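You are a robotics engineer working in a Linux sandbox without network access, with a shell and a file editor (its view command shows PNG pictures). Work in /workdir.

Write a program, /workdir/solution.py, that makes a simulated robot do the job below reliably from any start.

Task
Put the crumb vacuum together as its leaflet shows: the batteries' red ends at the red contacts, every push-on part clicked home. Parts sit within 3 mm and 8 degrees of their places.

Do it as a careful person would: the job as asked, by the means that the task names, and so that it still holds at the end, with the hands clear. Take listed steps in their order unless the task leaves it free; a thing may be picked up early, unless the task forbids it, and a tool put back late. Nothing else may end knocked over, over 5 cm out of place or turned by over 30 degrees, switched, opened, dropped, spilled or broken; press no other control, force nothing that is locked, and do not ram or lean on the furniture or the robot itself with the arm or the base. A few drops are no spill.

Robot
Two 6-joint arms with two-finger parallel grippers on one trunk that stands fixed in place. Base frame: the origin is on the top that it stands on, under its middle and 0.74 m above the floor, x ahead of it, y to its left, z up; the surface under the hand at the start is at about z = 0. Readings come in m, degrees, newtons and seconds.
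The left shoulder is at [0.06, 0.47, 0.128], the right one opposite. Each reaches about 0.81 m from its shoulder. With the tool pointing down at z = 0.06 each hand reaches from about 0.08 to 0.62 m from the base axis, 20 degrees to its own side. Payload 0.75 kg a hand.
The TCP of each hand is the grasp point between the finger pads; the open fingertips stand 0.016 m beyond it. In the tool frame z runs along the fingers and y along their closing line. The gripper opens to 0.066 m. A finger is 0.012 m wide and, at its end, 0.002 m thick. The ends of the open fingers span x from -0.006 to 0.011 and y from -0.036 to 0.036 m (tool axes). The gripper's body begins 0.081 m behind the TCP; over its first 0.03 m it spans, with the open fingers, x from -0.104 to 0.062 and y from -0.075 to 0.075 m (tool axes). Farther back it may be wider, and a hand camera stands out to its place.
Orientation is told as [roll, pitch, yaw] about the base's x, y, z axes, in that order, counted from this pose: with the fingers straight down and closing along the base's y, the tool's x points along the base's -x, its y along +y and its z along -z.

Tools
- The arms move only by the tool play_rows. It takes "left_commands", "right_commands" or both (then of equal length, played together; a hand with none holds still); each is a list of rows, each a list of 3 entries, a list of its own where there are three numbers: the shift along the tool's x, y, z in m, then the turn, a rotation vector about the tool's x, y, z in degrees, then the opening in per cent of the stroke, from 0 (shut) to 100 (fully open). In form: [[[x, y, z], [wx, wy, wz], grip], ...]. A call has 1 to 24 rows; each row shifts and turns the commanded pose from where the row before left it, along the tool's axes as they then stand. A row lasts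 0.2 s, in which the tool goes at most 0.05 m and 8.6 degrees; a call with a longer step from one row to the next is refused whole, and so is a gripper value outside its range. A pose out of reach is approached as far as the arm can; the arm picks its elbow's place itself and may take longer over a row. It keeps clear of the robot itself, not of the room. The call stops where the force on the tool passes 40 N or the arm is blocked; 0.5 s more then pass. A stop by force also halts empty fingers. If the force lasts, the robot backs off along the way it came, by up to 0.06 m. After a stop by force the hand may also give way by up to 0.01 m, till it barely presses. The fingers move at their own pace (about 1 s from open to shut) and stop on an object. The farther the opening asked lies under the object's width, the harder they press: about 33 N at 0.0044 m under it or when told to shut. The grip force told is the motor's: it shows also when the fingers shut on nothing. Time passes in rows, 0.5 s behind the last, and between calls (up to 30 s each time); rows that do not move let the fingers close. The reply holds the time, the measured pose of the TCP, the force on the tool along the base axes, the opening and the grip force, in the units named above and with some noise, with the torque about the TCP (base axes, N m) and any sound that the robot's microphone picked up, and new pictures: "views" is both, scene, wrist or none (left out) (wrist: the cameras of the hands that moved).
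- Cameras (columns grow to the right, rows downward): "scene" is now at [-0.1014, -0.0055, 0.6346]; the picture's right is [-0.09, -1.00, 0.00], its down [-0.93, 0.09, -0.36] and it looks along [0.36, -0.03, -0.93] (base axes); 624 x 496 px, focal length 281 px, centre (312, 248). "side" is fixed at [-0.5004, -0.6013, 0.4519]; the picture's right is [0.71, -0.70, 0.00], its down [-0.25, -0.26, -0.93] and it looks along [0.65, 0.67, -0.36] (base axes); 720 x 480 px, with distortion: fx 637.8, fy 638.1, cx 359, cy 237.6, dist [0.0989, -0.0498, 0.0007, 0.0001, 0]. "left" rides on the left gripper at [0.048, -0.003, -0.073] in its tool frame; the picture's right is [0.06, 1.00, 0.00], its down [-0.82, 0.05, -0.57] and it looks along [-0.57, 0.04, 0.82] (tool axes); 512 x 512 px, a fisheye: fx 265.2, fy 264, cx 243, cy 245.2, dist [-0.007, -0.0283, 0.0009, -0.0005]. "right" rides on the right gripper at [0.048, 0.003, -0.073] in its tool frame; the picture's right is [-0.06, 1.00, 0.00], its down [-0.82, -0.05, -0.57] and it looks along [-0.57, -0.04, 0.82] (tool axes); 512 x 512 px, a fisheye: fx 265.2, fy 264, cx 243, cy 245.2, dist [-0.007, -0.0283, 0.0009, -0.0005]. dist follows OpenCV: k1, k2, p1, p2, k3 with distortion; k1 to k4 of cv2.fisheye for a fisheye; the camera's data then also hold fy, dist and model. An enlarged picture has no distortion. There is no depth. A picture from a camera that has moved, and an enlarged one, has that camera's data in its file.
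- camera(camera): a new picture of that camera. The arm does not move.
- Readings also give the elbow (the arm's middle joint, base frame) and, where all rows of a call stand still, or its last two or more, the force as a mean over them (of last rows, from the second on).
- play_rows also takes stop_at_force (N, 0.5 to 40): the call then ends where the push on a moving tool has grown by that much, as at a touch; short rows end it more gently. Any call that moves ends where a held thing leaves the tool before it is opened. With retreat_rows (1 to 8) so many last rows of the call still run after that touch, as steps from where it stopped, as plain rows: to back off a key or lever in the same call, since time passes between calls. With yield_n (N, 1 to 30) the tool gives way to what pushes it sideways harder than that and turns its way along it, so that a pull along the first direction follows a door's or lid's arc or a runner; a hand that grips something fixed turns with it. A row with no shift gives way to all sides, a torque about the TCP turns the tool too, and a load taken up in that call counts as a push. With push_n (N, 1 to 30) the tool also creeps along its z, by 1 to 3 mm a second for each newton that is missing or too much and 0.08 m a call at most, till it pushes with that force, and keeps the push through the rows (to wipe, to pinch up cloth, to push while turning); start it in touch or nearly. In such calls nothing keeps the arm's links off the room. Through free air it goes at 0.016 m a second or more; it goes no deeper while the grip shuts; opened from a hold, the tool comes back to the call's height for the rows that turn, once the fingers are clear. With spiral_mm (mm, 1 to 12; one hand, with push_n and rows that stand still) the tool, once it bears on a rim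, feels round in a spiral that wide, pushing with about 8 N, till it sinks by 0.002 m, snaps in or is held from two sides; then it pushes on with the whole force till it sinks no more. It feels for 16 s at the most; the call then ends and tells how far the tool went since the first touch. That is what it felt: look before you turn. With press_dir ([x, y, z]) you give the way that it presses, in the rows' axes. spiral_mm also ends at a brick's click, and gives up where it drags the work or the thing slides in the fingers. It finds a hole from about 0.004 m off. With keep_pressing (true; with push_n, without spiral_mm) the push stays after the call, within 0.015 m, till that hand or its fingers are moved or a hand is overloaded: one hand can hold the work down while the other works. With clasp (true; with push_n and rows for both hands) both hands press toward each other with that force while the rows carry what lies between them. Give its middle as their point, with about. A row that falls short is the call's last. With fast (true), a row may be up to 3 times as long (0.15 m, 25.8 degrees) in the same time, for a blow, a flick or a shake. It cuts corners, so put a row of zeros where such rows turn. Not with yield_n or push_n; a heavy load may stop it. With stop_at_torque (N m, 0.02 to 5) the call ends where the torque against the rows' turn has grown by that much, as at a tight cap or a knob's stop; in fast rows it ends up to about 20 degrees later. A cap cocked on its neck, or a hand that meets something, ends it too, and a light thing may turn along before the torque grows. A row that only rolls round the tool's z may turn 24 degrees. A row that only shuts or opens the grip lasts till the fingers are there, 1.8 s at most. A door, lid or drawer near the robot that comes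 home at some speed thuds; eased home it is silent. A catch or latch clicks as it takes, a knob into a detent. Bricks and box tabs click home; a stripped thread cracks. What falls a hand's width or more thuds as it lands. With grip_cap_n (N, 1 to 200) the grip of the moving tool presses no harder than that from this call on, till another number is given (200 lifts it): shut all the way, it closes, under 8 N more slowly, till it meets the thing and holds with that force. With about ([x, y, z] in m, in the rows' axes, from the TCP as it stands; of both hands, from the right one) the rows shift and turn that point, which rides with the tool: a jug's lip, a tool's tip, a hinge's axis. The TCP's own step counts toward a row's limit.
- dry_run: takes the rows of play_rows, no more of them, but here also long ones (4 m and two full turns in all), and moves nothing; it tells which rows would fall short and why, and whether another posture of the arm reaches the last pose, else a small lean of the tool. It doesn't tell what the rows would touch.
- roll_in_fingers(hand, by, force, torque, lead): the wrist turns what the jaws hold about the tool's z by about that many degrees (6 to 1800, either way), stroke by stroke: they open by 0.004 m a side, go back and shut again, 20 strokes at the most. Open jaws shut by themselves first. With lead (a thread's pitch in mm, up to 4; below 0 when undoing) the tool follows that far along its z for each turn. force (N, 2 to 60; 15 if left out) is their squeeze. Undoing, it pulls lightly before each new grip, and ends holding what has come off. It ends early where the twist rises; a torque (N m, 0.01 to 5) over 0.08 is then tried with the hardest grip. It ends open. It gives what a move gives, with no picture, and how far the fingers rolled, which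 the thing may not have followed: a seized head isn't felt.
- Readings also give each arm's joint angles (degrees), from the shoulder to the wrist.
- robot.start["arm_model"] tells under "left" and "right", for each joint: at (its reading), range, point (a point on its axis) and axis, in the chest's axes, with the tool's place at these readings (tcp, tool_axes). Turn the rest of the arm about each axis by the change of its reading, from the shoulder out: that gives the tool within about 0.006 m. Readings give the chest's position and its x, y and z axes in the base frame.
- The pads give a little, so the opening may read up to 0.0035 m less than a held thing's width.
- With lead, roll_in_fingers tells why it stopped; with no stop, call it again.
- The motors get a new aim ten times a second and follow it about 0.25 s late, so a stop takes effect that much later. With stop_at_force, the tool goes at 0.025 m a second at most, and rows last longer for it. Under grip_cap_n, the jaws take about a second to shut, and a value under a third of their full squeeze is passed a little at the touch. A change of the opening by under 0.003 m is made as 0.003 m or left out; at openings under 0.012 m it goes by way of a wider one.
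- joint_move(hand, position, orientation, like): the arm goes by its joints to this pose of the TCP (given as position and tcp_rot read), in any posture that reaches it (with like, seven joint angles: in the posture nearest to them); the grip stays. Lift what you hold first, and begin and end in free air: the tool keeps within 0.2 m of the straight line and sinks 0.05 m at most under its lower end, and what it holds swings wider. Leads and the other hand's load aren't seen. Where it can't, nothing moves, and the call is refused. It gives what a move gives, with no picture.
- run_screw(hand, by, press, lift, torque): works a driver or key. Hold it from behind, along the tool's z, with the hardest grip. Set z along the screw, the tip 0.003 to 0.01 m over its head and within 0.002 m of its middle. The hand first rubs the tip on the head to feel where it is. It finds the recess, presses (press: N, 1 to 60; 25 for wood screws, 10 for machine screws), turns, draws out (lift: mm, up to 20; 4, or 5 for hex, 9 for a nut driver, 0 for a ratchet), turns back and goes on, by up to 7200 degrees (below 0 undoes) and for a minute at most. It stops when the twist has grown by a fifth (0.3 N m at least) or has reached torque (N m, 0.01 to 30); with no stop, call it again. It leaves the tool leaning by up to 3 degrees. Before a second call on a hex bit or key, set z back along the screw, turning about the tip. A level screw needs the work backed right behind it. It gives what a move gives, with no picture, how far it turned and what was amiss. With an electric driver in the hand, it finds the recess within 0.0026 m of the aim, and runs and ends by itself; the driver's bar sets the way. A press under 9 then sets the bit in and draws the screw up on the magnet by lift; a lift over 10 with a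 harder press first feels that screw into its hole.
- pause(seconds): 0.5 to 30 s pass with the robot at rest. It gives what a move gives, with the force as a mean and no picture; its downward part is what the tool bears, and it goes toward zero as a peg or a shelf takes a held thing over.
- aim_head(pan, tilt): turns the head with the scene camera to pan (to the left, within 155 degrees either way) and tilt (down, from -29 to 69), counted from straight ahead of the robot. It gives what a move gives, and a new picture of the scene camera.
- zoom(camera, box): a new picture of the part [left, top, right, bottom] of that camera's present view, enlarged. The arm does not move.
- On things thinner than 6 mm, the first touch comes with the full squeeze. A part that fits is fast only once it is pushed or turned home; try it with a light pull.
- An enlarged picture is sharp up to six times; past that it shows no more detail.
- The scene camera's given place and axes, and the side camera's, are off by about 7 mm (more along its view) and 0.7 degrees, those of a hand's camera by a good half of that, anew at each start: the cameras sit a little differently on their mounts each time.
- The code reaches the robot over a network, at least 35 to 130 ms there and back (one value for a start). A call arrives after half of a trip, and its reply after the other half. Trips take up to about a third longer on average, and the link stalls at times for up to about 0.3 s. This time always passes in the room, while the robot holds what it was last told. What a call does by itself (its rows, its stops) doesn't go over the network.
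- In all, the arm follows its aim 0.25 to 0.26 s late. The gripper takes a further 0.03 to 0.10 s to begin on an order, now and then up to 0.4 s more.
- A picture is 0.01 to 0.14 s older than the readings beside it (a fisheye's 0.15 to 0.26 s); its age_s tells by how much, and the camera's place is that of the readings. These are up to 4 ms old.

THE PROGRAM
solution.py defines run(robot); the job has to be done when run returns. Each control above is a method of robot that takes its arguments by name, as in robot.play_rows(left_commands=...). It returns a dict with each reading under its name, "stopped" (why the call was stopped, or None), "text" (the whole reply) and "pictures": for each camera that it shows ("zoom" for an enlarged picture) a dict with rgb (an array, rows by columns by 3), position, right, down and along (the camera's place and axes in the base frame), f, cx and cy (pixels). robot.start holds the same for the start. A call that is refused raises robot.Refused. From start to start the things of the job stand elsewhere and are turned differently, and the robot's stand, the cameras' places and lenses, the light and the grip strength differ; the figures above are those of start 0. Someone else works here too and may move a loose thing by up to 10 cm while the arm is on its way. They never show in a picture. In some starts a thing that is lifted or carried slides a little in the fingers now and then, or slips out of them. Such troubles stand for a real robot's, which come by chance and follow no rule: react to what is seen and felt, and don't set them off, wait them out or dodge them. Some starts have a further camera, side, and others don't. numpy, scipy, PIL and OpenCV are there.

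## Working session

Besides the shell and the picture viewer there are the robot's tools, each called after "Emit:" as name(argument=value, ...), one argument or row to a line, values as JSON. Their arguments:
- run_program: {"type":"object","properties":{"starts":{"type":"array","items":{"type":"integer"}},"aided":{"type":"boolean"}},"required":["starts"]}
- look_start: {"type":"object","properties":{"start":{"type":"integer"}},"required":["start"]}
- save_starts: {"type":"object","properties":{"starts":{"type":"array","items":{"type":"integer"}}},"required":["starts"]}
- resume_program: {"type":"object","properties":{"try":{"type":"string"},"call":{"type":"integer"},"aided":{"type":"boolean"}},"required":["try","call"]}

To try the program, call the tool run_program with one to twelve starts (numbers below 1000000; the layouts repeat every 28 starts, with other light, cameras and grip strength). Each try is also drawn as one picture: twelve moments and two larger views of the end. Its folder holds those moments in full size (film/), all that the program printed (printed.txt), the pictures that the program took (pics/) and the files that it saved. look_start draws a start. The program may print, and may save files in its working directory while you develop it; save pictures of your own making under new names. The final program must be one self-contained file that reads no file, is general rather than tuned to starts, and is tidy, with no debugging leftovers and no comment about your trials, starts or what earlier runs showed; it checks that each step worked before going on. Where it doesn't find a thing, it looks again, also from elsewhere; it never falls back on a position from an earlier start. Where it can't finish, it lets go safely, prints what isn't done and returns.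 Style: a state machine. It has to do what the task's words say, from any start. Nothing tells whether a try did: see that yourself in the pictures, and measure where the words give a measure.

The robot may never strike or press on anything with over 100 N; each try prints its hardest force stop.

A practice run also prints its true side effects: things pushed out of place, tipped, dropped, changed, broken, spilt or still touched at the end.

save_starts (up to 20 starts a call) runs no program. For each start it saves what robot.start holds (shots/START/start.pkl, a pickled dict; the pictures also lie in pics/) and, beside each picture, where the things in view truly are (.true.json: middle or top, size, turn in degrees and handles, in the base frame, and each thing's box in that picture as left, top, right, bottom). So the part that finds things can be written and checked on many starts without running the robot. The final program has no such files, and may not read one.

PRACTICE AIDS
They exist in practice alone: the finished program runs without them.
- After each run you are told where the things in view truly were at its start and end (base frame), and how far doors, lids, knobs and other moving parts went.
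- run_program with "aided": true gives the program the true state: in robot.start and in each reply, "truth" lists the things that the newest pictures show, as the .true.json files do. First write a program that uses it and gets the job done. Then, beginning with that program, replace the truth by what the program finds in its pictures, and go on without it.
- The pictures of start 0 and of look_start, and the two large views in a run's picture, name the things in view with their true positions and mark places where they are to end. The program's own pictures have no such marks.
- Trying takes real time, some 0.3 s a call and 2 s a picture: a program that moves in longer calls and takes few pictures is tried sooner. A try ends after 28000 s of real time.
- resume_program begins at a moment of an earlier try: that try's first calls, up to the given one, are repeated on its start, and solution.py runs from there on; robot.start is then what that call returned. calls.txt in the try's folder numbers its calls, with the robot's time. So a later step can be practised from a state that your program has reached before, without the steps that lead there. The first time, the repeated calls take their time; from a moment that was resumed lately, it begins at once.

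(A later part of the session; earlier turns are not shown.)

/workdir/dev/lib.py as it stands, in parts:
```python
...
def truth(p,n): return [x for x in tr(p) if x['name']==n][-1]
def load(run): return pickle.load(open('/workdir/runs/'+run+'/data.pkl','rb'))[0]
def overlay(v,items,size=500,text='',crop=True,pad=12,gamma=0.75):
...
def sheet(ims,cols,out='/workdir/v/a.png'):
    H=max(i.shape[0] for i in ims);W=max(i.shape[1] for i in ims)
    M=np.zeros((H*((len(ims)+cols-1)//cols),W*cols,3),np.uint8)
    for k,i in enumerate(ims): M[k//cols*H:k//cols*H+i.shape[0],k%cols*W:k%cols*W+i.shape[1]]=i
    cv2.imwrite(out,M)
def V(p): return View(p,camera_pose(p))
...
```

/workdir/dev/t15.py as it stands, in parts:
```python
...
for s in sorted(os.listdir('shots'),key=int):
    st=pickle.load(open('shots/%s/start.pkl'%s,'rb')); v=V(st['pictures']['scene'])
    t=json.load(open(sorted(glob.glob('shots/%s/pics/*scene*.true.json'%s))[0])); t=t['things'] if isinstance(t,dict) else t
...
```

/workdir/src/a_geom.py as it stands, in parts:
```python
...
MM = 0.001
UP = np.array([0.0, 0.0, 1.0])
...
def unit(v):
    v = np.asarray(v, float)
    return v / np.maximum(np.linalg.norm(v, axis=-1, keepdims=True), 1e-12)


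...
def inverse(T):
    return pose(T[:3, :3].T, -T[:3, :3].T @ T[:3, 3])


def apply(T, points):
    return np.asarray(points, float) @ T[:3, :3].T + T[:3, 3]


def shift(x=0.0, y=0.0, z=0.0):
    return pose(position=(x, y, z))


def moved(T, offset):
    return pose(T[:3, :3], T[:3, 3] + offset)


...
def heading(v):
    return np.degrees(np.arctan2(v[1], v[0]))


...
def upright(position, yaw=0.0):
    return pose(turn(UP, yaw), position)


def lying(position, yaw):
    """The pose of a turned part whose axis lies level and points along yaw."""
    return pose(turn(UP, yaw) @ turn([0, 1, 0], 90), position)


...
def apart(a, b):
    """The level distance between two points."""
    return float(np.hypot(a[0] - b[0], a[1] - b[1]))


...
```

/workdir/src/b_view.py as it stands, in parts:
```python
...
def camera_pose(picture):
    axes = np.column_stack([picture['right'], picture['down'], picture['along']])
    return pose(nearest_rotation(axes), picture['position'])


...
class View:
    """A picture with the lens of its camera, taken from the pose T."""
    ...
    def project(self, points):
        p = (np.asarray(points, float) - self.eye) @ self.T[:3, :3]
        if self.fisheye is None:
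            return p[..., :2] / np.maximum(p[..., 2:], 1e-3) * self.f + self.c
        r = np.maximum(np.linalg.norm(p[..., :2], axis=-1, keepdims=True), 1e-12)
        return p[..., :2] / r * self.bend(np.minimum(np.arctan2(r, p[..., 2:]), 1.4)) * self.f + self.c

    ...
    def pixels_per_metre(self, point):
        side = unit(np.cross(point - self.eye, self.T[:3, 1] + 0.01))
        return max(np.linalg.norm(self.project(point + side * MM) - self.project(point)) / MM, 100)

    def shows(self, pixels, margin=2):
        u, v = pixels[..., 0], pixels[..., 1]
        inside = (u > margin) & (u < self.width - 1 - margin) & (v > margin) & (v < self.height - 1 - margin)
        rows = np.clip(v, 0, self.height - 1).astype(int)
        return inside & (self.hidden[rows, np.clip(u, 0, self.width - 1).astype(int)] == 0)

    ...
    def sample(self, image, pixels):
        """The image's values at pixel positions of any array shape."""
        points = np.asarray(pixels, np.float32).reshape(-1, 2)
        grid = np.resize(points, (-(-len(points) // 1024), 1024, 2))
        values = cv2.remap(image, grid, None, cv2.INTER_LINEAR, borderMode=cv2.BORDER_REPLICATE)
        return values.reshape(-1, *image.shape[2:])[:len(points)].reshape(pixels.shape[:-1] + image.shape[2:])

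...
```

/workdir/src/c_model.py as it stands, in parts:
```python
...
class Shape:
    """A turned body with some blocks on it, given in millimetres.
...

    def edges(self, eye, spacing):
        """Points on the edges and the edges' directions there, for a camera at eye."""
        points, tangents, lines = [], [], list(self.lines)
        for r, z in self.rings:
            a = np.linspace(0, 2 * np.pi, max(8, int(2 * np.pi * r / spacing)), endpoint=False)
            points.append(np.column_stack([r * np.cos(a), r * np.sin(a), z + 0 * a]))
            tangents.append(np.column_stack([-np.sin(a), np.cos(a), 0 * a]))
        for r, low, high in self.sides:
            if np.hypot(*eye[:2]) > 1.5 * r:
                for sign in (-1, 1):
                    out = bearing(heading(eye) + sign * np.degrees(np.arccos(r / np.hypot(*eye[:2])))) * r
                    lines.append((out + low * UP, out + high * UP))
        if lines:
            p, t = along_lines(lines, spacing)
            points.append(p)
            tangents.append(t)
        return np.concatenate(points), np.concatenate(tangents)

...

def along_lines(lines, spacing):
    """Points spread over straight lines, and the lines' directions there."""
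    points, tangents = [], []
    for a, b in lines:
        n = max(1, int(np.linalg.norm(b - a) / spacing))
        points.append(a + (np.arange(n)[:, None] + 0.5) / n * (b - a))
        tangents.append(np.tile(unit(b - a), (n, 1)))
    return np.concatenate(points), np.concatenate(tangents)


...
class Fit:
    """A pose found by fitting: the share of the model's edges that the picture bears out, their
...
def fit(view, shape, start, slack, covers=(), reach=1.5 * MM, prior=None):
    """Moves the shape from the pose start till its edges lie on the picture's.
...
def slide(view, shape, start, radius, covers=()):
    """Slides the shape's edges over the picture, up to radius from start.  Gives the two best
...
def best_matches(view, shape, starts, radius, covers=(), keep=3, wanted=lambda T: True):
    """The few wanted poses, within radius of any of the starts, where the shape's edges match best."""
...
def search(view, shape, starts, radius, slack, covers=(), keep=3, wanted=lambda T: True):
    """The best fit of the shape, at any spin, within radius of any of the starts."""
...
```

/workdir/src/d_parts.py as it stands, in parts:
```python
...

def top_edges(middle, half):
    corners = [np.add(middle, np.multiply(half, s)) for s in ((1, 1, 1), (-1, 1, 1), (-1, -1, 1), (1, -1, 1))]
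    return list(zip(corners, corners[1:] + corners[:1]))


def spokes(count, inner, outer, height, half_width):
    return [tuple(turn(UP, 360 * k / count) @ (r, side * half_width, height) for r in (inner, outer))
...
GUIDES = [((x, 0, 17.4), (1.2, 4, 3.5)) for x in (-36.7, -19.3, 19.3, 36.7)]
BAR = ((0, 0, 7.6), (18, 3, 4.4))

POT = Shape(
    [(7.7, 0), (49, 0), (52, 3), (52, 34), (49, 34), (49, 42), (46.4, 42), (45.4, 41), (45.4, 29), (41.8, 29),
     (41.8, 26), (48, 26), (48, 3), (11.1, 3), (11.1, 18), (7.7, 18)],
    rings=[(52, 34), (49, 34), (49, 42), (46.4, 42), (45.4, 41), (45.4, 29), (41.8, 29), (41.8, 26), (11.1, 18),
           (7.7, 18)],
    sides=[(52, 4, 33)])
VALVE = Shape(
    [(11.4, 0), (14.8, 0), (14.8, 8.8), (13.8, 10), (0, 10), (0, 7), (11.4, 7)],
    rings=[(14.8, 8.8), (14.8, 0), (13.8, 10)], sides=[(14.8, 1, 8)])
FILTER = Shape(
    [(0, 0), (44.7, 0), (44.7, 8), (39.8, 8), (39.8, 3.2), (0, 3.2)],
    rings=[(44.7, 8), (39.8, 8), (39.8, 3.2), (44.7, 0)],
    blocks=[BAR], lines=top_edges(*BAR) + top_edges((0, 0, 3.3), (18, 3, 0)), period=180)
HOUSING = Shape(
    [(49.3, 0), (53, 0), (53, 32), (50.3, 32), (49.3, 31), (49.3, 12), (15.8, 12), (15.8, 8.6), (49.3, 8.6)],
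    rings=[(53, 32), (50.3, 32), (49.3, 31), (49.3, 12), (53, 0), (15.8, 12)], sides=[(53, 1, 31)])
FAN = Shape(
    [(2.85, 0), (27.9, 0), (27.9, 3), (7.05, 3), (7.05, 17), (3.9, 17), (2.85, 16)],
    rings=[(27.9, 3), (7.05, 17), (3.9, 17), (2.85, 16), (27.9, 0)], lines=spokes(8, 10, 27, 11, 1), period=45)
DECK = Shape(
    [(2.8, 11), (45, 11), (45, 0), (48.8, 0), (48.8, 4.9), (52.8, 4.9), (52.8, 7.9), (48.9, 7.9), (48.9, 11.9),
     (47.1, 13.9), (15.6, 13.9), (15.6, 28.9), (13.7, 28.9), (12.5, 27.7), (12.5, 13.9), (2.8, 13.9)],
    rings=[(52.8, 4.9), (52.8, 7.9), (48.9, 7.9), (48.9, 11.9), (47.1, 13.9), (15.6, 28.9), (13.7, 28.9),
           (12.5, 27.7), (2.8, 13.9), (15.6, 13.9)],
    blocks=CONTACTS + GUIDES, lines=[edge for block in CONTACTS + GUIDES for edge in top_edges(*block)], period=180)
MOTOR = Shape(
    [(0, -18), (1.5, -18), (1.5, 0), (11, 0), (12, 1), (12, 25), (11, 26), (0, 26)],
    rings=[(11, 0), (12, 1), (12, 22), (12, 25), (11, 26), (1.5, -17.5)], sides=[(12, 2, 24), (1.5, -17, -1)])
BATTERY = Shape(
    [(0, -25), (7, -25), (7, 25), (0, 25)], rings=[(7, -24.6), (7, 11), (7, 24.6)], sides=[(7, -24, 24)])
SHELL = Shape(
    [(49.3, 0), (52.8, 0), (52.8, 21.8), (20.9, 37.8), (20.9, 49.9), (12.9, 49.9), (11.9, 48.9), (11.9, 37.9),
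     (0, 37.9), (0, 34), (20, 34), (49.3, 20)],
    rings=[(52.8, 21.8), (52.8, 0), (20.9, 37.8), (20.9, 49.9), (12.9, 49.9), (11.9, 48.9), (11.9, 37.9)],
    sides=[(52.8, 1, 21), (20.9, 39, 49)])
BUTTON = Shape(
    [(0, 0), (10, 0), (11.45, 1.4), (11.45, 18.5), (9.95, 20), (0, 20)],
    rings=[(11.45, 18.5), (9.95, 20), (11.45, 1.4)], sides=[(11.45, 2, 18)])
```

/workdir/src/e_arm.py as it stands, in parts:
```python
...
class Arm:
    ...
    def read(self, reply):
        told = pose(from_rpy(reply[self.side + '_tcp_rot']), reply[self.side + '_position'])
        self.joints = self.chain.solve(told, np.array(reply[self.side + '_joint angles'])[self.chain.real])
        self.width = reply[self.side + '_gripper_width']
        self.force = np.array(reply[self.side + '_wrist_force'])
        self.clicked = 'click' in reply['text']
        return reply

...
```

```bash
cd /workdir; cat > dev/t16.py <<'E'
exec(open('/workdir/dev/lib.py').read())
d=pickle.load(open('runs/011_start1/data.pkl','rb'))
g=np.stack(np.meshgrid(np.arange(.07,.12,.005),np.arange(-.04,.0,.005),[0]),-1).reshape(-1,3)
for k in('scene','half0','half1'):
    v=V(d[k]); print(k,np.median(v.sample(v.tone,v.project(g)),0),v.shows(v.project(g)).mean(),v.grain, [ (kk,d[k][kk]) for kk in d[k] if kk not in('rgb','right','down','along')])
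E
python3 dev/t16.py; cat tt2.py; python3 tt2.py $(seq 0 27)
```

```text
scene [5.264  5.247  5.1587] 1.0 0.007682919502258301 [('position', array([-0.0963,  0.0032,  0.6383])), ('f', 234.1), ('cx', 312.0), ('cy', 248.0), ('age_s', 0.03)]
half0 [5.2226 5.2028 5.113 ] 1.0 0.006647944450378418 [('position', array([-0.0963,  0.0032,  0.6383])), ('f', 712.7), ('cx', 544.9), ('cy', 176.5), ('age_s', 0.033)]
half1 [5.2599 5.2431 5.1528] 1.0 0.008226513862609863 [('position', array([-0.0963,  0.0032,  0.6383])), ('f', 664.1), ('cx', -2.8), ('cy', 160.1), ('age_s', 0.037)]
import json,pickle,sys,numpy as np
def truth(s):
    T={}
    for c in ['scene','side','left','right']:
        try: j=json.load(open(f'shots/{s}/pics/000_{c}.true.json'))
        except: continue
        for t in j['things']:
            T[(t['name'],tuple(t['centre']))]=t
    return list(T.values())
if __name__=='__main__':
  for s in map(int,sys.argv[1:]):
    T=truth(s); g=lambda n:[t for t in T if t['name']==n]
    f=lambda n:' '.join('%4d,%4d,%2d/%4d/%2d'%(*(np.array(t['centre'])*1000),t['yaw'],t['tilt']) for t in g(n))
    h=lambda n:' '.join('%3d,%4d'%(*(np.array(t['centre'][:2])*1000),) for t in g(n))
    print('%2d'%s,'mot',f('small motor'),'| btn',h('push button'),'| pot',h('dust pot'),'| val',h('inlet valve'),'| fan',h('fan wheel'),'| hou',h('fan housing'),'| leaf',h('crumb vacuum leaflet'),g('crumb vacuum leaflet')[0]['yaw'],'| bat',f('red-tipped battery')[:20])
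 0 mot   17,-262,12/  48/90 | btn  75,-334 | pot 231,   2 | val  45, 151 | fan  82, 256 | hou 215, 320 | leaf 464,  71 -95.0 | bat  102,-158,11/ -87/90
 1 mot   77,-274,16/-128/90 | btn  -1,-240 | pot 191, -10 | val  93, 185 | fan  71, 310 | hou 246, 317 | leaf 483,  22 -101.0 | bat  111,-140,11/ -94/90
 2 mot  -35,-304,12/  49/90 | btn 213,-384 | pot 173,  -8 | val 107, 184 | fan  72, 255 | hou 226, 321 | leaf 488,  17 -100.0 | bat   94,-136,11/ -90/90
 3 mot   57,-230,16/ -43/90 | btn  11,-269 | pot 220,   2 | val 105, 175 | fan  99, 337 | hou 218, 308 | leaf 481,   6 -81.0 | bat  103,-147,11/ -90/90
 4 mot   74,-298,16/-131/90 | btn 159,-247 | pot 238,   9 | val 150, 178 | fan  64, 326 | hou 203, 326 | leaf 489,   6 -99.0 | bat  111,-143,11/ -91/90
 5 mot  164,-265,16/ 130/90 | btn 156,-363 | pot 185,  -1 | val 100, 179 | fan  77, 273 | hou 184, 298 | leaf 477,  19 -87.0 | bat  108,-163,11/ -85/90
 6 mot  207,-437,12/-123/90 | btn   2,-194 | pot 258,   8 | val  59, 213 | fan  32, 333 | hou 193, 310 | leaf 474,  93 -102.0 | bat   94,-136,11/ -90/90
 7 mot   16,-252,12/-172/90 | btn 153,-240 | pot 174,  14 | val  79, 154 | fan  96, 281 | hou 210, 296 | leaf 493,  34 -73.0 | bat   99,-142,11/ -87/90
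 8 mot  126,-215,16/  16/90 | btn   0,-286 | pot 162,   9 | val  40, 214 | fan  62, 276 | hou 211, 299 | leaf 482,   4 -100.0 | bat   94,-136,11/ -90/90
 9 mot  143,-295,16/-157/90 | btn 153,-258 | pot 170, -18 | val  92, 115 | fan  91, 268 | hou 221, 262 | leaf 484, -31 -72.0 | bat   94,-186,11/ -90/90
10 mot  214,-377,12/   2/90 | btn  58,-329 | pot 189,   8 | val 112, 160 | fan  92, 301 | hou 207, 306 | leaf 455,  69 -85.0 | bat   94,-136,11/ -90/90
11 mot  216,-446,12/-164/90 | btn 150,-310 | pot 258,  22 | val  40, 203 | fan  78, 313 | hou 208, 319 | leaf 484,  46 -79.0 | bat   94,-136,11/ -90/90
12 mot  -37,-329,12/  97/90 | btn 154,-340 | pot 247,   8 | val  73, 199 | fan  75, 298 | hou 221, 305 | leaf 454,  25 -93.0 | bat  119,-136,11/ -91/90
13 mot  154,-363,22/ 110/ 2 | btn 113,-296 | pot 189,  17 | val  93, 179 | fan  69, 295 | hou 174, 301 | leaf 457,  29 -87.0 | bat  104,-146,11/ -84/90
14 mot   76,-327,16/ 156/90 | btn 133,-247 | pot 226,   8 | val 144, 234 | fan  69, 321 | hou 228, 307 | leaf 466,   0 -97.0 | bat  100,-155,11/ -86/90
15 mot   71,-275,16/  41/90 | btn   5,-256 | pot 161,  -8 | val  69, 142 | fan  87, 256 | hou 221, 303 | leaf 488,  76 -95.0 | bat  116,-144,11/ -94/90
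16 mot   16,-325,12/  21/90 | btn 133,-354 | pot 202,  28 | val 135, 201 | fan  86, 343 | hou 228, 307 | leaf 475,  21 -97.0 | bat   99,-154,11/ -90/90
17 mot  239,-406,12/-112/90 | btn   3,-189 | pot 169,  -1 | val  55, 209 | fan  88, 294 | hou 222, 310 | leaf 453, 130 -90.0 | bat   94,-136,11/ -90/90
18 mot  237,-415,12/ 115/90 | btn  75,-333 | pot 257,  19 | val 140, 199 | fan 103, 329 | hou 218, 304 | leaf 463,  48 -85.0 | bat  104,-139,11/ -90/90
19 mot   83,-283,16/ 151/90 | btn   6,-297 | pot 236, -17 | val  47, 229 | fan  93, 332 | hou 213, 301 | leaf 475,  14 -89.0 | bat  115,-147,11/ -92/90
20 mot  -30,-272,12/ 114/90 | btn  66,-322 | pot 194,  10 | val  44, 185 | fan  39, 321 | hou 186, 313 | leaf 446,  96 -85.0 | bat   94,-156,11/ -87/90
21 mot   -5,-251,12/  31/90 | btn 106,-293 | pot 224,  19 | val 120, 160 | fan  68, 281 | hou 223, 318 | leaf 483,  64 -89.0 | bat  100,-140,11/ -83/90
22 mot  128,-313,16/ 134/90 | btn   4,-197 | pot 228,  36 | val  77, 216 | fan  73, 294 | hou 233, 301 | leaf 494,  13 -102.0 | bat  102,-141,11/ -87/90
23 mot  -20,-222,12/  39/90 | btn  -2,-294 | pot 149,   1 | val 101, 211 | fan  55, 329 | hou 171, 327 | leaf 483,   3 -102.0 | bat   94,-136,11/ -90/90
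24 mot   89,-324,16/ -60/90 | btn  -2,-219 | pot 216,   8 | val  64, 195 | fan  51, 305 | hou 188, 316 | leaf 465,  70 -94.0 | bat  104,-150,11/ -84/90
25 mot  147,-279,16/ -62/90 | btn   0,-265 | pot 157,   4 | val  54, 147 | fan  87, 334 | hou 212, 287 | leaf 461, 137 -78.0 | bat   94,-136,11/ -90/90
26 mot   64,-245,16/ -42/90 | btn  67,-320 | pot 254,  14 | val  99, 234 | fan  71, 342 | hou 228, 307 | leaf 480,   8 -92.0 | bat  108,-151,11/ -88/90
27 mot    0,-160,12/-172/90 | btn  14,-252 | pot 221,   8 | val  81, 206 | fan  40, 321 | hou 187, 317 | leaf 496,  32 -88.0 | bat  123,-139,11/ -97/90
```

```bash
cd /workdir; cat > dev/t17.py <<'E'
exec(open('/workdir/dev/lib.py').read())
ims=[]
for run in('006_start0','006_start13'):
    P=load(run)
    for i,p in enumerate(P):
        if 'hous' in p['tag']: print(run,i,p['tag'],p['rgb'].shape,p['f'])
E
python3 dev/t17.py; sed -n 1,30p dev/t10.py
```

```text
006_start0 5 scene fan housing (496, 624, 3) 2076.9
006_start0 6 side fan housing (482, 720, 3) 4527.5
006_start0 33 raw fan housing (512, 512, 3) 265.2
006_start0 34 zoom fan housing (512, 512, 3) 554.4
006_start0 35 raw fan housing (512, 512, 3) 265.2
006_start0 36 zoom fan housing (512, 512, 3) 579.4
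006_start0 37 raw fan housing (512, 512, 3) 265.2
006_start0 38 zoom fan housing (512, 512, 3) 589.6
006_start13 5 scene fan housing (496, 624, 3) 2017.9
006_start13 6 side fan housing (482, 720, 3) 2985.3
006_start13 33 raw fan housing (512, 512, 3) 265.2
006_start13 34 zoom fan housing (512, 512, 3) 555.9
006_start13 35 raw fan housing (512, 512, 3) 265.2
006_start13 36 zoom fan housing (512, 512, 3) 581.8
006_start13 37 raw fan housing (512, 512, 3) 265.2
006_start13 38 zoom fan housing (512, 512, 3) 590.2
exec(open('/workdir/dev/lib.py').read())
D=load('006_start0')+load('006_start13'); ims=[]
for i,p in enumerate(D):
    if p['tag'].startswith('raw'): continue
    n=p['tag'].split(' ',1)[-1]
    if n not in('small motor','red-tipped battery','mesh filter','fan wheel','battery deck'): continue
    if n in('mesh filter','fan wheel','battery deck') and not(p['tag'].startswith('zoom') and i>71): continue
    v=V(p); t=truth(p,n); c=np.array(t['centre']); t0=time.time()
    S={'small motor':MOTOR,'red-tipped battery':BATTERY,'mesh filter':FILTER,'fan wheel':FAN,'battery deck':DECK}[n]
    if t['tilt']>45: starts=[lying(c+[0,0,dz],y) for y in range(0,360,10) for dz in(-.008,0,.008)]
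    else: starts=[upright([c[0],c[1],t['foot_top_z'][0]+dz+(.018 if S is MOTOR else 0)],y) for y in [0] for dz in(-.008,0,.008)]
    w=lambda T: S is not BATTERY or np.ptp(v.sample(v.tone,v.project(apply(T,[[0,0,.018]]))))>.3
    f=search(v,S,starts,0.03,(10,10,10,4,0),keep=5,wanted=w); F=[f]
    print(i,p['tag'],[round(x.support,2) for x in F],f.T[:3,3],round(tilt_of(f.T),1),'%.1fs'%(time.time()-t0))
    ims.append(overlay(v,[(S,f.T)],320,'%d %.2f'%(i,f.support)))
sheet(ims,5)
```

```bash
cd /workdir; cat > dev/t17.py <<'E'
exec(open('/workdir/dev/lib.py').read())
ims=[]
PIN=Shape([(0,12),(2.5,12),(2.5,22),(0,22)],[(2.5,12),(2.5,22)])
for run,idx in(('006_start0',(34,36,38,5)),('006_start13',(34,36,38,5))):
    P=load(run)
    for i in idx:
        p=P[i]; v=V(p); t=truth(p,'fan housing'); c=np.array(t['centre'])
        f=search(v,HOUSING,[upright([c[0],c[1],.004+dz]) for dz in(-.01,-.005,0,.005,.01)],.03,(10,10,10,4,0))
        ims.append(overlay(v,[(PIN,f.T)],380,'%d %.2f'%(i,f.support),pad=45,gamma=1.6))
sheet(ims,4)
E
python3 dev/t17.py
```

```text
(no output)
```

View /workdir/v/a.png

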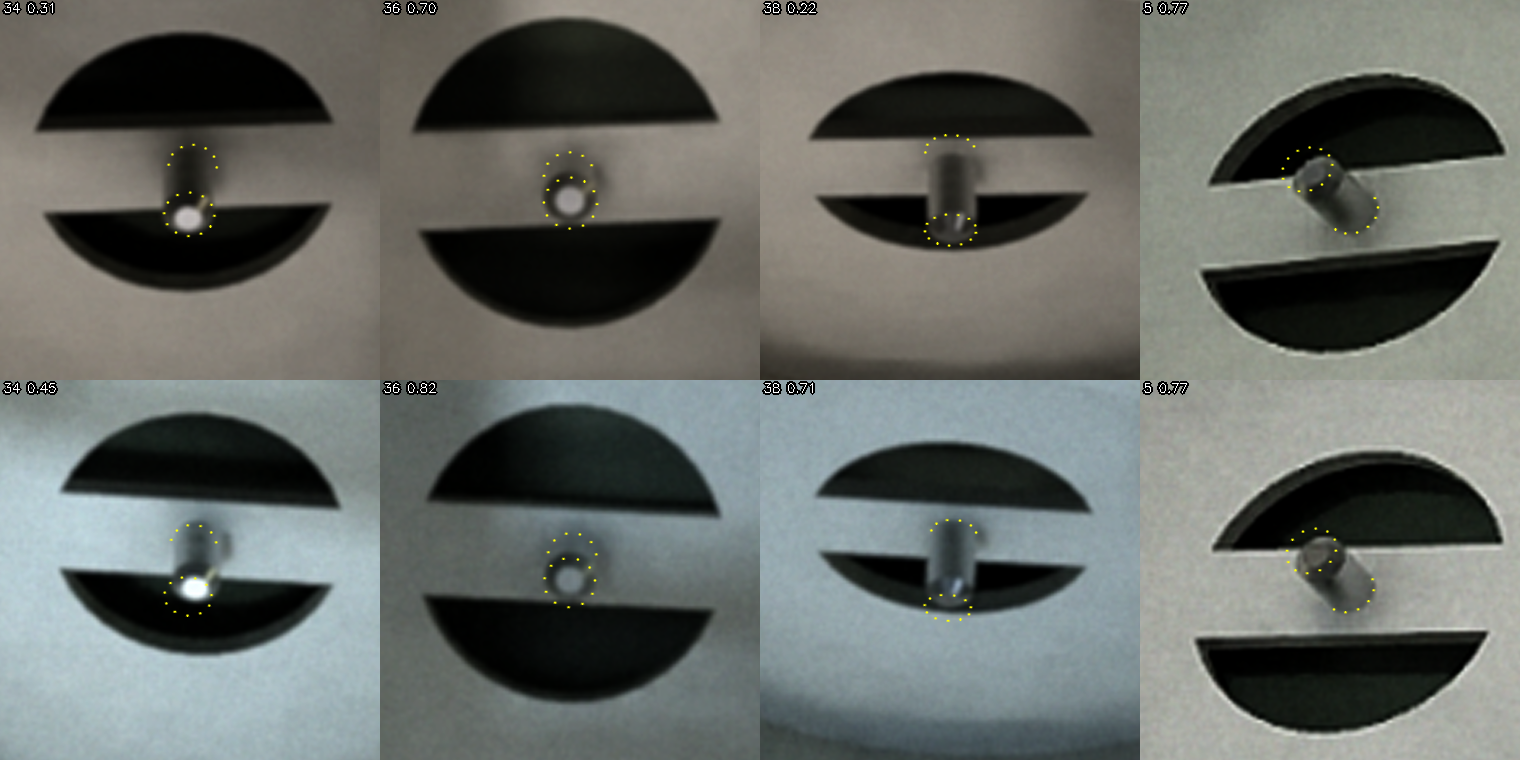

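```bash
cd /workdir; python3 - <<'E'
import re
p='src/d_parts.py'; s=open(p).read()
s=s.replace("rings=[(7, -24.6), (7, 11), (7, 24.6)]","rings=[(7, -24.6), (7, 10), (7, 24.6)]")
s=s.replace("BAR = ((0, 0, 7.6), (18, 3, 4.4))\n","""BAR = ((0, 0, 7.6), (18, 3, 4.4))
RIM = top_edges((0, 0, 7), (135, 130, 7)) + top_edges((0, 0, 7), (131, 126, 7))
STAND = ((-75, -20, 13), (15, 15, 9))
CRADLES = [((-75, y, 7.5), (4, 1.5, 3.5)) for y in (30.5, 48.5, 80.5, 98.5)]
""")
s=s.rstrip('\n')+"""
TRAYS = {'left': Shape([(0, 0), (60, 0)], rings=[], lines=RIM),
         'right': Shape([(0, 0), (60, 0)], rings=[], blocks=[STAND] + CRADLES, lines=RIM + top_edges(*STAND))}
TRAY_FLOOR = 4 * MM


"""
open(p,'w').write(s)
p='src/c_model.py'; s=open(p).read()
s=s.replace('''    def edges(self, eye, spacing):''','''    def surface(self, spacing=3 * MM):
        """Points all over the body."""
        lines = [*self.lines, *(edge for block in self.blocks for edge in top_edges(*block))]
        points = [along_lines(lines, spacing)[0]] if lines else []
        for r, z in np.vstack([self.faces[:, 0], along_lines(self.faces, spacing)[0]]):
            points.append(circle(r, z, int(2 * np.pi * r / spacing) + 1))
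        return np.concatenate(points)

    def edges(self, eye, spacing):''')
s=s.replace('''            a = np.linspace(0, 2 * np.pi, max(8, int(2 * np.pi * r / spacing)), endpoint=False)
            points.append(np.column_stack([r * np.cos(a), r * np.sin(a), z + 0 * a]))
            tangents.append(np.column_stack([-np.sin(a), np.cos(a), 0 * a]))
''','''            points.append(circle(r, z, max(8, int(2 * np.pi * r / spacing))))
            tangents.append(unit(np.cross(UP, points[-1])))
''')
s=s.replace('''def along_lines(lines, spacing):''','''def circle(radius, height, count=12):
    angles = np.linspace(0, 2 * np.pi, count, endpoint=False)
    return np.column_stack([radius * np.cos(angles), radius * np.sin(angles), np.full(count, height)])


def top_edges(middle, half):
    corners = [np.add(middle, np.multiply(half, s)) for s in ((1, 1, 1), (-1, 1, 1), (-1, -1, 1), (1, -1, 1))]
    return list(zip(corners, corners[1:] + corners[:1]))


def along_lines(lines, spacing):''')
open(p,'w').write(s)
p='src/d_parts.py'; s=open(p).read()
s=s.replace('''def top_edges(middle, half):
    corners = [np.add(middle, np.multiply(half, s)) for s in ((1, 1, 1), (-1, 1, 1), (-1, -1, 1), (1, -1, 1))]
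    return list(zip(corners, corners[1:] + corners[:1]))


''','')
open(p,'w').write(s)
E
cat > src/f_scene.py <<'E'
# ---------------------------------------------------------------- the scene

# Tints: brightness, red against green and blue against green, as log ratios to the table's colour.
ORANGE, BLUE, RED, TEAL = (-0.27, 0.46, -0.55), (-0.4, -0.3, 0.45), (-0.6, 0.8, 0.06), (-0.4, -0.77, 0.09)
WHITE, GREY, BLACK = (0.25, -0.03, 0.08), (-0.33, -0.03, 0.11), (-0.9, -0.03, 0.11)
WORK_AREA = ((-0.07, 0.38), (-0.52, 0.46))


def likeness(tones, tint):
    """How well tones, counted from the table's, agree with a tint: from 0 to 1."""
    told = np.stack([tones.mean(-1), tones[..., 0] - tones[..., 1], tones[..., 2] - tones[..., 1]], -1)
    spread = (0.15, 0.05, 0.05) + 0.22 * np.abs(tint)
    return np.exp(-0.5 * (((told - tint) / spread) ** 2).sum(-1))


def standing(shape):
    return [shift(z=-shape.bottom)]


def on_its_side(shape):
    return [lying(shape.radius * UP, yaw) @ shift(z=-shape.middle[2]) for yaw in range(0, 360, 12)]


class Part:
    """A thing of the job.  patches: (tint, radius, height) of rings on it, in mm, by which it is told from
    others; rests: the poses that it can take on a floor at the origin.  T is where the head last saw it."""

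    def __init__(self, name, shape, patches, rests):
        self.name, self.shape, self.rests = name, shape, rests
        self.patches = [(tint, circle(r * MM, z * MM)) for tint, r, z in patches]
        self.surface = shape.surface()
        self.T = None

    def middle(self, T=None):
        return apply(self.T if T is None else T, self.shape.middle)

    def overlaps(self, T, other):
        return apart(self.middle(T), other.middle()) < 0.8 * (self.shape.radius + other.shape.radius)


class Scene:
    """What the head camera has seen of the table."""

    def __init__(self, robot):
        self.robot = robot
        self.lens = robot.start['pictures']['scene']
        self.views, self.trays, self.table = [], {}, None

    def zoom(self, xs, ys):
        whole = View(self.lens, camera_pose(self.lens))
        corners = whole.project([(x, y, z) for x in xs for y in ys for z in (0, 0.05)])
        box = np.clip([corners.min(0), corners.max(0)], 0, (whole.width - 1, whole.height - 1))
        picture = self.robot.zoom(camera='scene', box=[int(b) for b in box.ravel()])['pictures']['zoom']
        return View(picture, camera_pose(picture))

    def photograph(self):
        """Takes enlarged pictures of the table's middle and sides, and finds the trays in them."""
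        xs, (right, left) = WORK_AREA
        self.views = [self.zoom(xs, ys) for ys in ((-0.22, 0.22), (0.02, left), (right, -0.04))]
        bare = [(x, y, 0) for x in np.arange(0.06, 0.34, 0.01) for y in np.arange(-0.09, 0.1, 0.01)]
        self.table = np.median(self.views[0].sample(self.views[0].tone, self.views[0].project(bare)), 0)
        for side, view, y in (('left', self.views[1], 0.24), ('right', self.views[2], -0.24)):
            starts = [upright((0.16, y, 0), yaw) for yaw in np.arange(-20, 20.1, 2)]
            found = max((fit(view, TRAYS[side], T, (10, 10, 0, 0, 3), reach=3 * MM)
                         for T in best_matches(view, TRAYS[side], starts, 0.1)), key=lambda f: f.support)
            note('tray', side, found.support, found.T[:3, 3], heading(found.T[:, 0]))  #DEV
            if found.support > 0.3:
                self.trays[side] = found.T

    def floor(self, point):
        """The height of the table or tray under a point."""
        inside = [np.all(np.abs(apply(inverse(T), point)[:2]) < (0.133, 0.128)) for T in self.trays.values()]
        return TRAY_FLOOR * any(inside)

    def tinted(self, view, part, T):
        """How well the picture's colours agree with the part lying at T."""
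        return min((np.median(likeness(view.sample(view.tone, view.project(apply(T, ring))) - self.table, tint))
                    for tint, ring in part.patches), default=1.0)

    def find(self, part, others, rests=None):
        """Looks for a part all over the table, but not where the others are."""
        rests, best, spacing = rests or part.rests, Fit(None), 0.05
        spots = np.array([(x, y, 0) for x in np.arange(*WORK_AREA[0], spacing) + spacing / 2
                          for y in np.arange(*WORK_AREA[1], spacing) + spacing / 2])
        nearest = np.argmin([np.abs(v.project(spots)[:, 0] / v.width - 0.5) for v in self.views], 0)
        for k, view in enumerate(self.views):
            here = spots[nearest == k]
            for tint, ring in part.patches:
                window = (int((spacing + 2 * ring[0, 0]) * view.pixels_per_metre(spots.mean(0))),) * 2
                amount = cv2.blur((likeness(view.tone - self.table, tint) > 0.3).astype(np.float32), window)
                if len(here):
                    here = here[view.sample(amount, view.project(here + part.middle(rests[0]))) > 0.01]

            def wanted(T):
                free = apart(part.middle(T), (0, 0)) > 0.05 + 0.8 * part.shape.radius
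                return (free and self.tinted(view, part, T) > 0.1
                        and not any(part.overlaps(T, other) for other in others))

            starts = [moved(rest, spot + self.floor(spot) * UP) for spot in here for rest in rests]
            if starts:
                found = search(view, part.shape, starts, 0.6 * spacing, (10, 10, 1, 3, 0), keep=6, wanted=wanted)
                note('  find', part.name, k, len(here), found.support, found.T[:3, 3], self.tinted(view, part, found.T))  #DEV
                if found.support > best.support and wanted(found.T):
                    best = found
        part.T = best.T if best.support > 0.45 else None
        return part.T is not None


E
cat > dev/lib.py.new <<'E'
E
rm dev/lib.py.new; sed -i "s#\[a-e\]_\*.py#[a-f]_*.py#" dev/lib.py; cat >> dev/lib.py <<'E'

def note(*a): print(*[np.round(x,3) if isinstance(x,(float,np.floating,np.ndarray)) else x for x in a])
E
cat > dev/t18.py <<'E'
exec(open('/workdir/dev/lib.py').read())
d=pickle.load(open('runs/011_start1/data.pkl','rb'))
class Rb: start={'pictures':{'scene':d['scene']}}
sc=Scene(Rb); it=iter([d['half0'],d['half0'],d['half1']]); sc.zoom=lambda *a:V(next(it))
t0=time.time(); sc.photograph(); print(time.time()-t0,sc.table)
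parts=[Part('shell',SHELL,[(TEAL,36,30)],standing(SHELL)),Part('deck',DECK,[(GREY,42,14)],standing(DECK)),Part('housing',HOUSING,[(WHITE,36,12)],standing(HOUSING)),
 Part('filter',FILTER,[(BLUE,42.3,8)],standing(FILTER)),Part('pot',POT,[],standing(POT)),Part('fan',FAN,[(RED,17,5)],standing(FAN)),Part('valve',VALVE,[(ORANGE,8,10)],standing(VALVE)),
 Part('button',BUTTON,[(WHITE,4,20)],standing(BUTTON))]+[Part('bat',BATTERY,[(RED,2,18),(BLACK,2,-8)],on_its_side(BATTERY)) for k in(0,1)]+[Part('motor',MOTOR,[(BLACK,2,24)],on_its_side(MOTOR)+standing(MOTOR))]
done=[]
for p in parts:
    t0=time.time()
    if sc.find(p,done): done.append(p)
    print(p.name,'%.1f s'%(time.time()-t0),len(p.surface))
sheet([overlay(v,[(p.shape,p.T) for p in done]+[(TRAYS[s],T) for s,T in sc.trays.items()],750,crop=False) for v in sc.views[1:]],2)
E
python3 dev/t18.py
```

```text
tray left 0.707 [0.17  0.247 0.   ] -2.737
tray right 0.706 [ 0.182 -0.233 -0.   ] -4.159
0.7245001792907715 [5.2308 5.2167 5.1271]
  find shell 2 22 0.875 [ 0.239 -0.302  0.004] 0.881
shell 0.7 s 4252
  find deck 0 68 0.507 [ 0.209 -0.009  0.   ] 0.361
  find deck 2 51 0.702 [ 0.248 -0.177  0.004] 0.888
deck 2.0 s 3952
  find housing 0 52 0.737 [0.255 0.319 0.004] 0.786
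  find housing 2 29 0.486 [ 0.199 -0.013  0.   ] 0.24
housing 1.1 s 4634
  find filter 0 18 0.912 [0.23  0.184 0.004] 0.745
filter 0.4 s 2016
  find pot 0 90 0.765 [ 0.197 -0.01   0.   ] 1.0
  find pot 2 90 0.484 [ 0.196 -0.014 -0.   ] 1.0
pot 1.9 s 6211
  find fan 0 6 0.821 [0.078 0.313 0.004] 0.694
  find fan 2 3 0.0 [ 0.105 -0.195  0.004] 0.0
fan 0.3 s 902
  find valve 0 2 0.731 [0.1   0.188 0.004] 0.897
valve 0.2 s 406
  find button 0 23 0.297 [0.285 0.368 0.   ] 0.153
  find button 2 13 0.608 [ 0.001 -0.239 -0.   ] 0.972
button 0.6 s 330
  find bat 0 2 0.0 [0.055 0.355 0.011] 0.0
  find bat 2 5 0.732 [ 0.11  -0.19   0.011] 0.314
bat 1.1 s 318
  find bat 0 2 0.0 [0.055 0.355 0.011] 0.0
  find bat 2 5 0.728 [ 0.114 -0.14   0.011] 0.349
bat 0.8 s 318
  find motor 0 24 0.39 [-0.068  0.012  0.012] 0.164
  find motor 2 41 0.47 [ 0.271 -0.11   0.016] 0.319
motor 8.6 s 485
```

```bash
cd /workdir; cat >> dev/t18.py <<'E'
v=sc.views[2]; m=parts[-1]
f=search(v,MOTOR,[moved(r,[.08,-.274,.004]) for r in on_its_side(MOTOR)],.02,(10,10,1,3,0),keep=6); print(f.support,f.T[:3,3],heading(f.T[:,2]))
ms=sorted((x for r in on_its_side(MOTOR) for x in slide(v,MOTOR,moved(r,[.08,-.274,.004]),.02)),key=lambda x:-x[0]); print([(round(a,2),round(heading(T[:,2]))) for a,T in ms[:8]])
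def tt(T,r,z):
    c=v.sample(v.tone,v.project(apply(T,circle(r*MM,z*MM))))-sc.table; return np.round(np.stack([c.mean(1),c[:,0]-c[:,1],c[:,2]-c[:,1]],1).T,2)
print(tt(f.T,6,24)); print(tt(f.T,8,8)); b=parts[-2]; print(tt(b.T,2,18)); print(tt(b.T,2,-8))
sheet([overlay(v,[(MOTOR,f.T)],500),overlay(v,[(MOTOR,m.T)],500)],2)
E
python3 dev/t18.py | tail -14
```

```text
0.7128323509121544 [ 0.0832 -0.2768  0.016 ] 143.39977681894817
[(0.57, 144), (0.49, -36), (0.44, 132), (0.43, 156), (0.37, -48), (0.35, 60), (0.35, -24), (0.34, -12)]
[[-1.38 -1.37 -1.38 -1.35 -1.31 -1.26 -1.17 -1.21 -1.3  -1.33 -1.35 -1.37]
 [-0.12 -0.08 -0.09 -0.09 -0.08 -0.1  -0.07 -0.07 -0.09 -0.1  -0.13 -0.1 ]
 [-0.03  0.01 -0.01  0.01  0.02  0.03  0.05  0.03  0.   -0.02 -0.03 -0.  ]]
[[ 0.42 -0.33 -0.73 -0.83 -0.82 -0.66  0.    0.26 -0.43 -0.65 -0.63 -0.28]
 [-0.03 -0.04 -0.06 -0.06 -0.07 -0.05 -0.03 -0.03 -0.05 -0.07 -0.07 -0.04]
 [ 0.09  0.09  0.07  0.05  0.05  0.07  0.09  0.08  0.04  0.02  0.03  0.05]]
[[-0.32 -0.47 -0.56 -0.57 -0.5  -0.35 -0.26 -0.24 -0.27 -0.27 -0.25 -0.26]
 [ 0.66  0.77  0.85  0.85  0.8   0.67  0.6   0.6   0.62  0.63  0.61  0.6 ]
 [ 0.01 -0.01 -0.02 -0.02 -0.01  0.    0.02  0.03  0.02  0.02  0.03  0.03]]
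[[-0.54 -0.64 -0.74 -0.75 -0.66 -0.55 -0.52 -0.59 -0.67 -0.68 -0.61 -0.52]
 [-0.04 -0.05 -0.06 -0.06 -0.05 -0.05 -0.04 -0.04 -0.04 -0.04 -0.04 -0.04]
 [ 0.08  0.08  0.07  0.07  0.08  0.08  0.09  0.1   0.1   0.1   0.1   0.09]]
```

View /workdir/v/a.png

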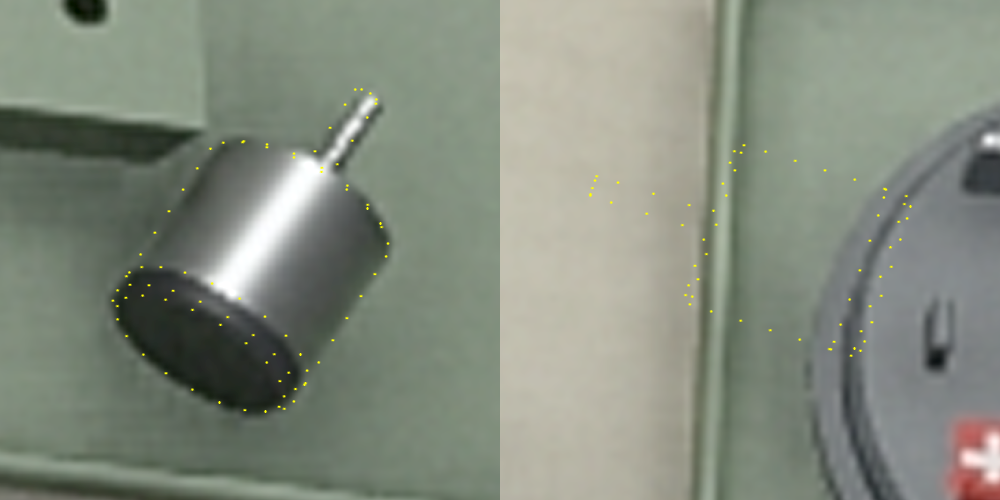

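```bash
cd /workdir; python3 - <<'E'
p='src/f_scene.py'; s=open(p).read()
a=s.index("# Tints:"); b=s.index("def standing")
s=s[:a]+'''# Tints, as log ratios to the table's colour: brightness, red against green, blue against green;
# then how much the brightness varies.
ORANGE, RED = (-0.27, 0.46, -0.55, 0.25), (-0.5, 0.75, 0.04, 0.3)
BLUE, TEAL = (-0.4, -0.3, 0.45, 0.25), (-0.4, -0.77, 0.09, 0.25)
WHITE, GREY, DARK = (0.25, -0.03, 0.08, 0.15), (-0.33, -0.03, 0.11, 0.2), (-0.7, -0.05, 0.08, 0.45)
WORK_AREA = ((-0.07, 0.38), (-0.52, 0.46))


def likeness(tones, tint):
    """How well tones, counted from the table's, agree with a tint: from 0 to 1."""
    told = np.stack([tones.mean(-1), tones[..., 0] - tones[..., 1], tones[..., 2] - tones[..., 1]], -1)
    spread = (tint[3], 0.04 + 0.25 * abs(tint[1]), 0.04 + 0.25 * abs(tint[2]))
    return np.exp(-0.5 * (((told - tint[:3]) / spread) ** 2).sum(-1))


'''+s[b:]
open(p,'w').write(s)
E
sed -i 's/(BLACK,2,-8)/(DARK,2,-8)/; s/\[(BLACK,2,24)\]/[(DARK,8,12)]/' dev/t18.py; python3 dev/t18.py | grep -A4 -E "^button|find motor" | head -20
```

```text
button 0.3 s 330
  find bat 0 2 0.0 [0.055 0.355 0.011] 0.0
  find bat 2 6 0.732 [ 0.11  -0.19   0.011] 0.576
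bat 0.8 s 318
  find bat 0 2 0.0 [0.055 0.355 0.011] 0.0
--
  find motor 0 51 0.39 [-0.068  0.012  0.012] 0.154
  find motor 2 52 0.719 [ 0.083 -0.277  0.016] 0.681
motor 12.0 s 485
0.7128323509121544 [ 0.0832 -0.2768  0.016 ] 143.39977681894817
[(0.57, 144), (0.49, -36), (0.44, 132), (0.43, 156), (0.37, -48), (0.35, 60), (0.35, -24), (0.34, -12)]
[[-1.38 -1.37 -1.38 -1.35 -1.31 -1.26 -1.17 -1.21 -1.3  -1.33 -1.35 -1.37]
```

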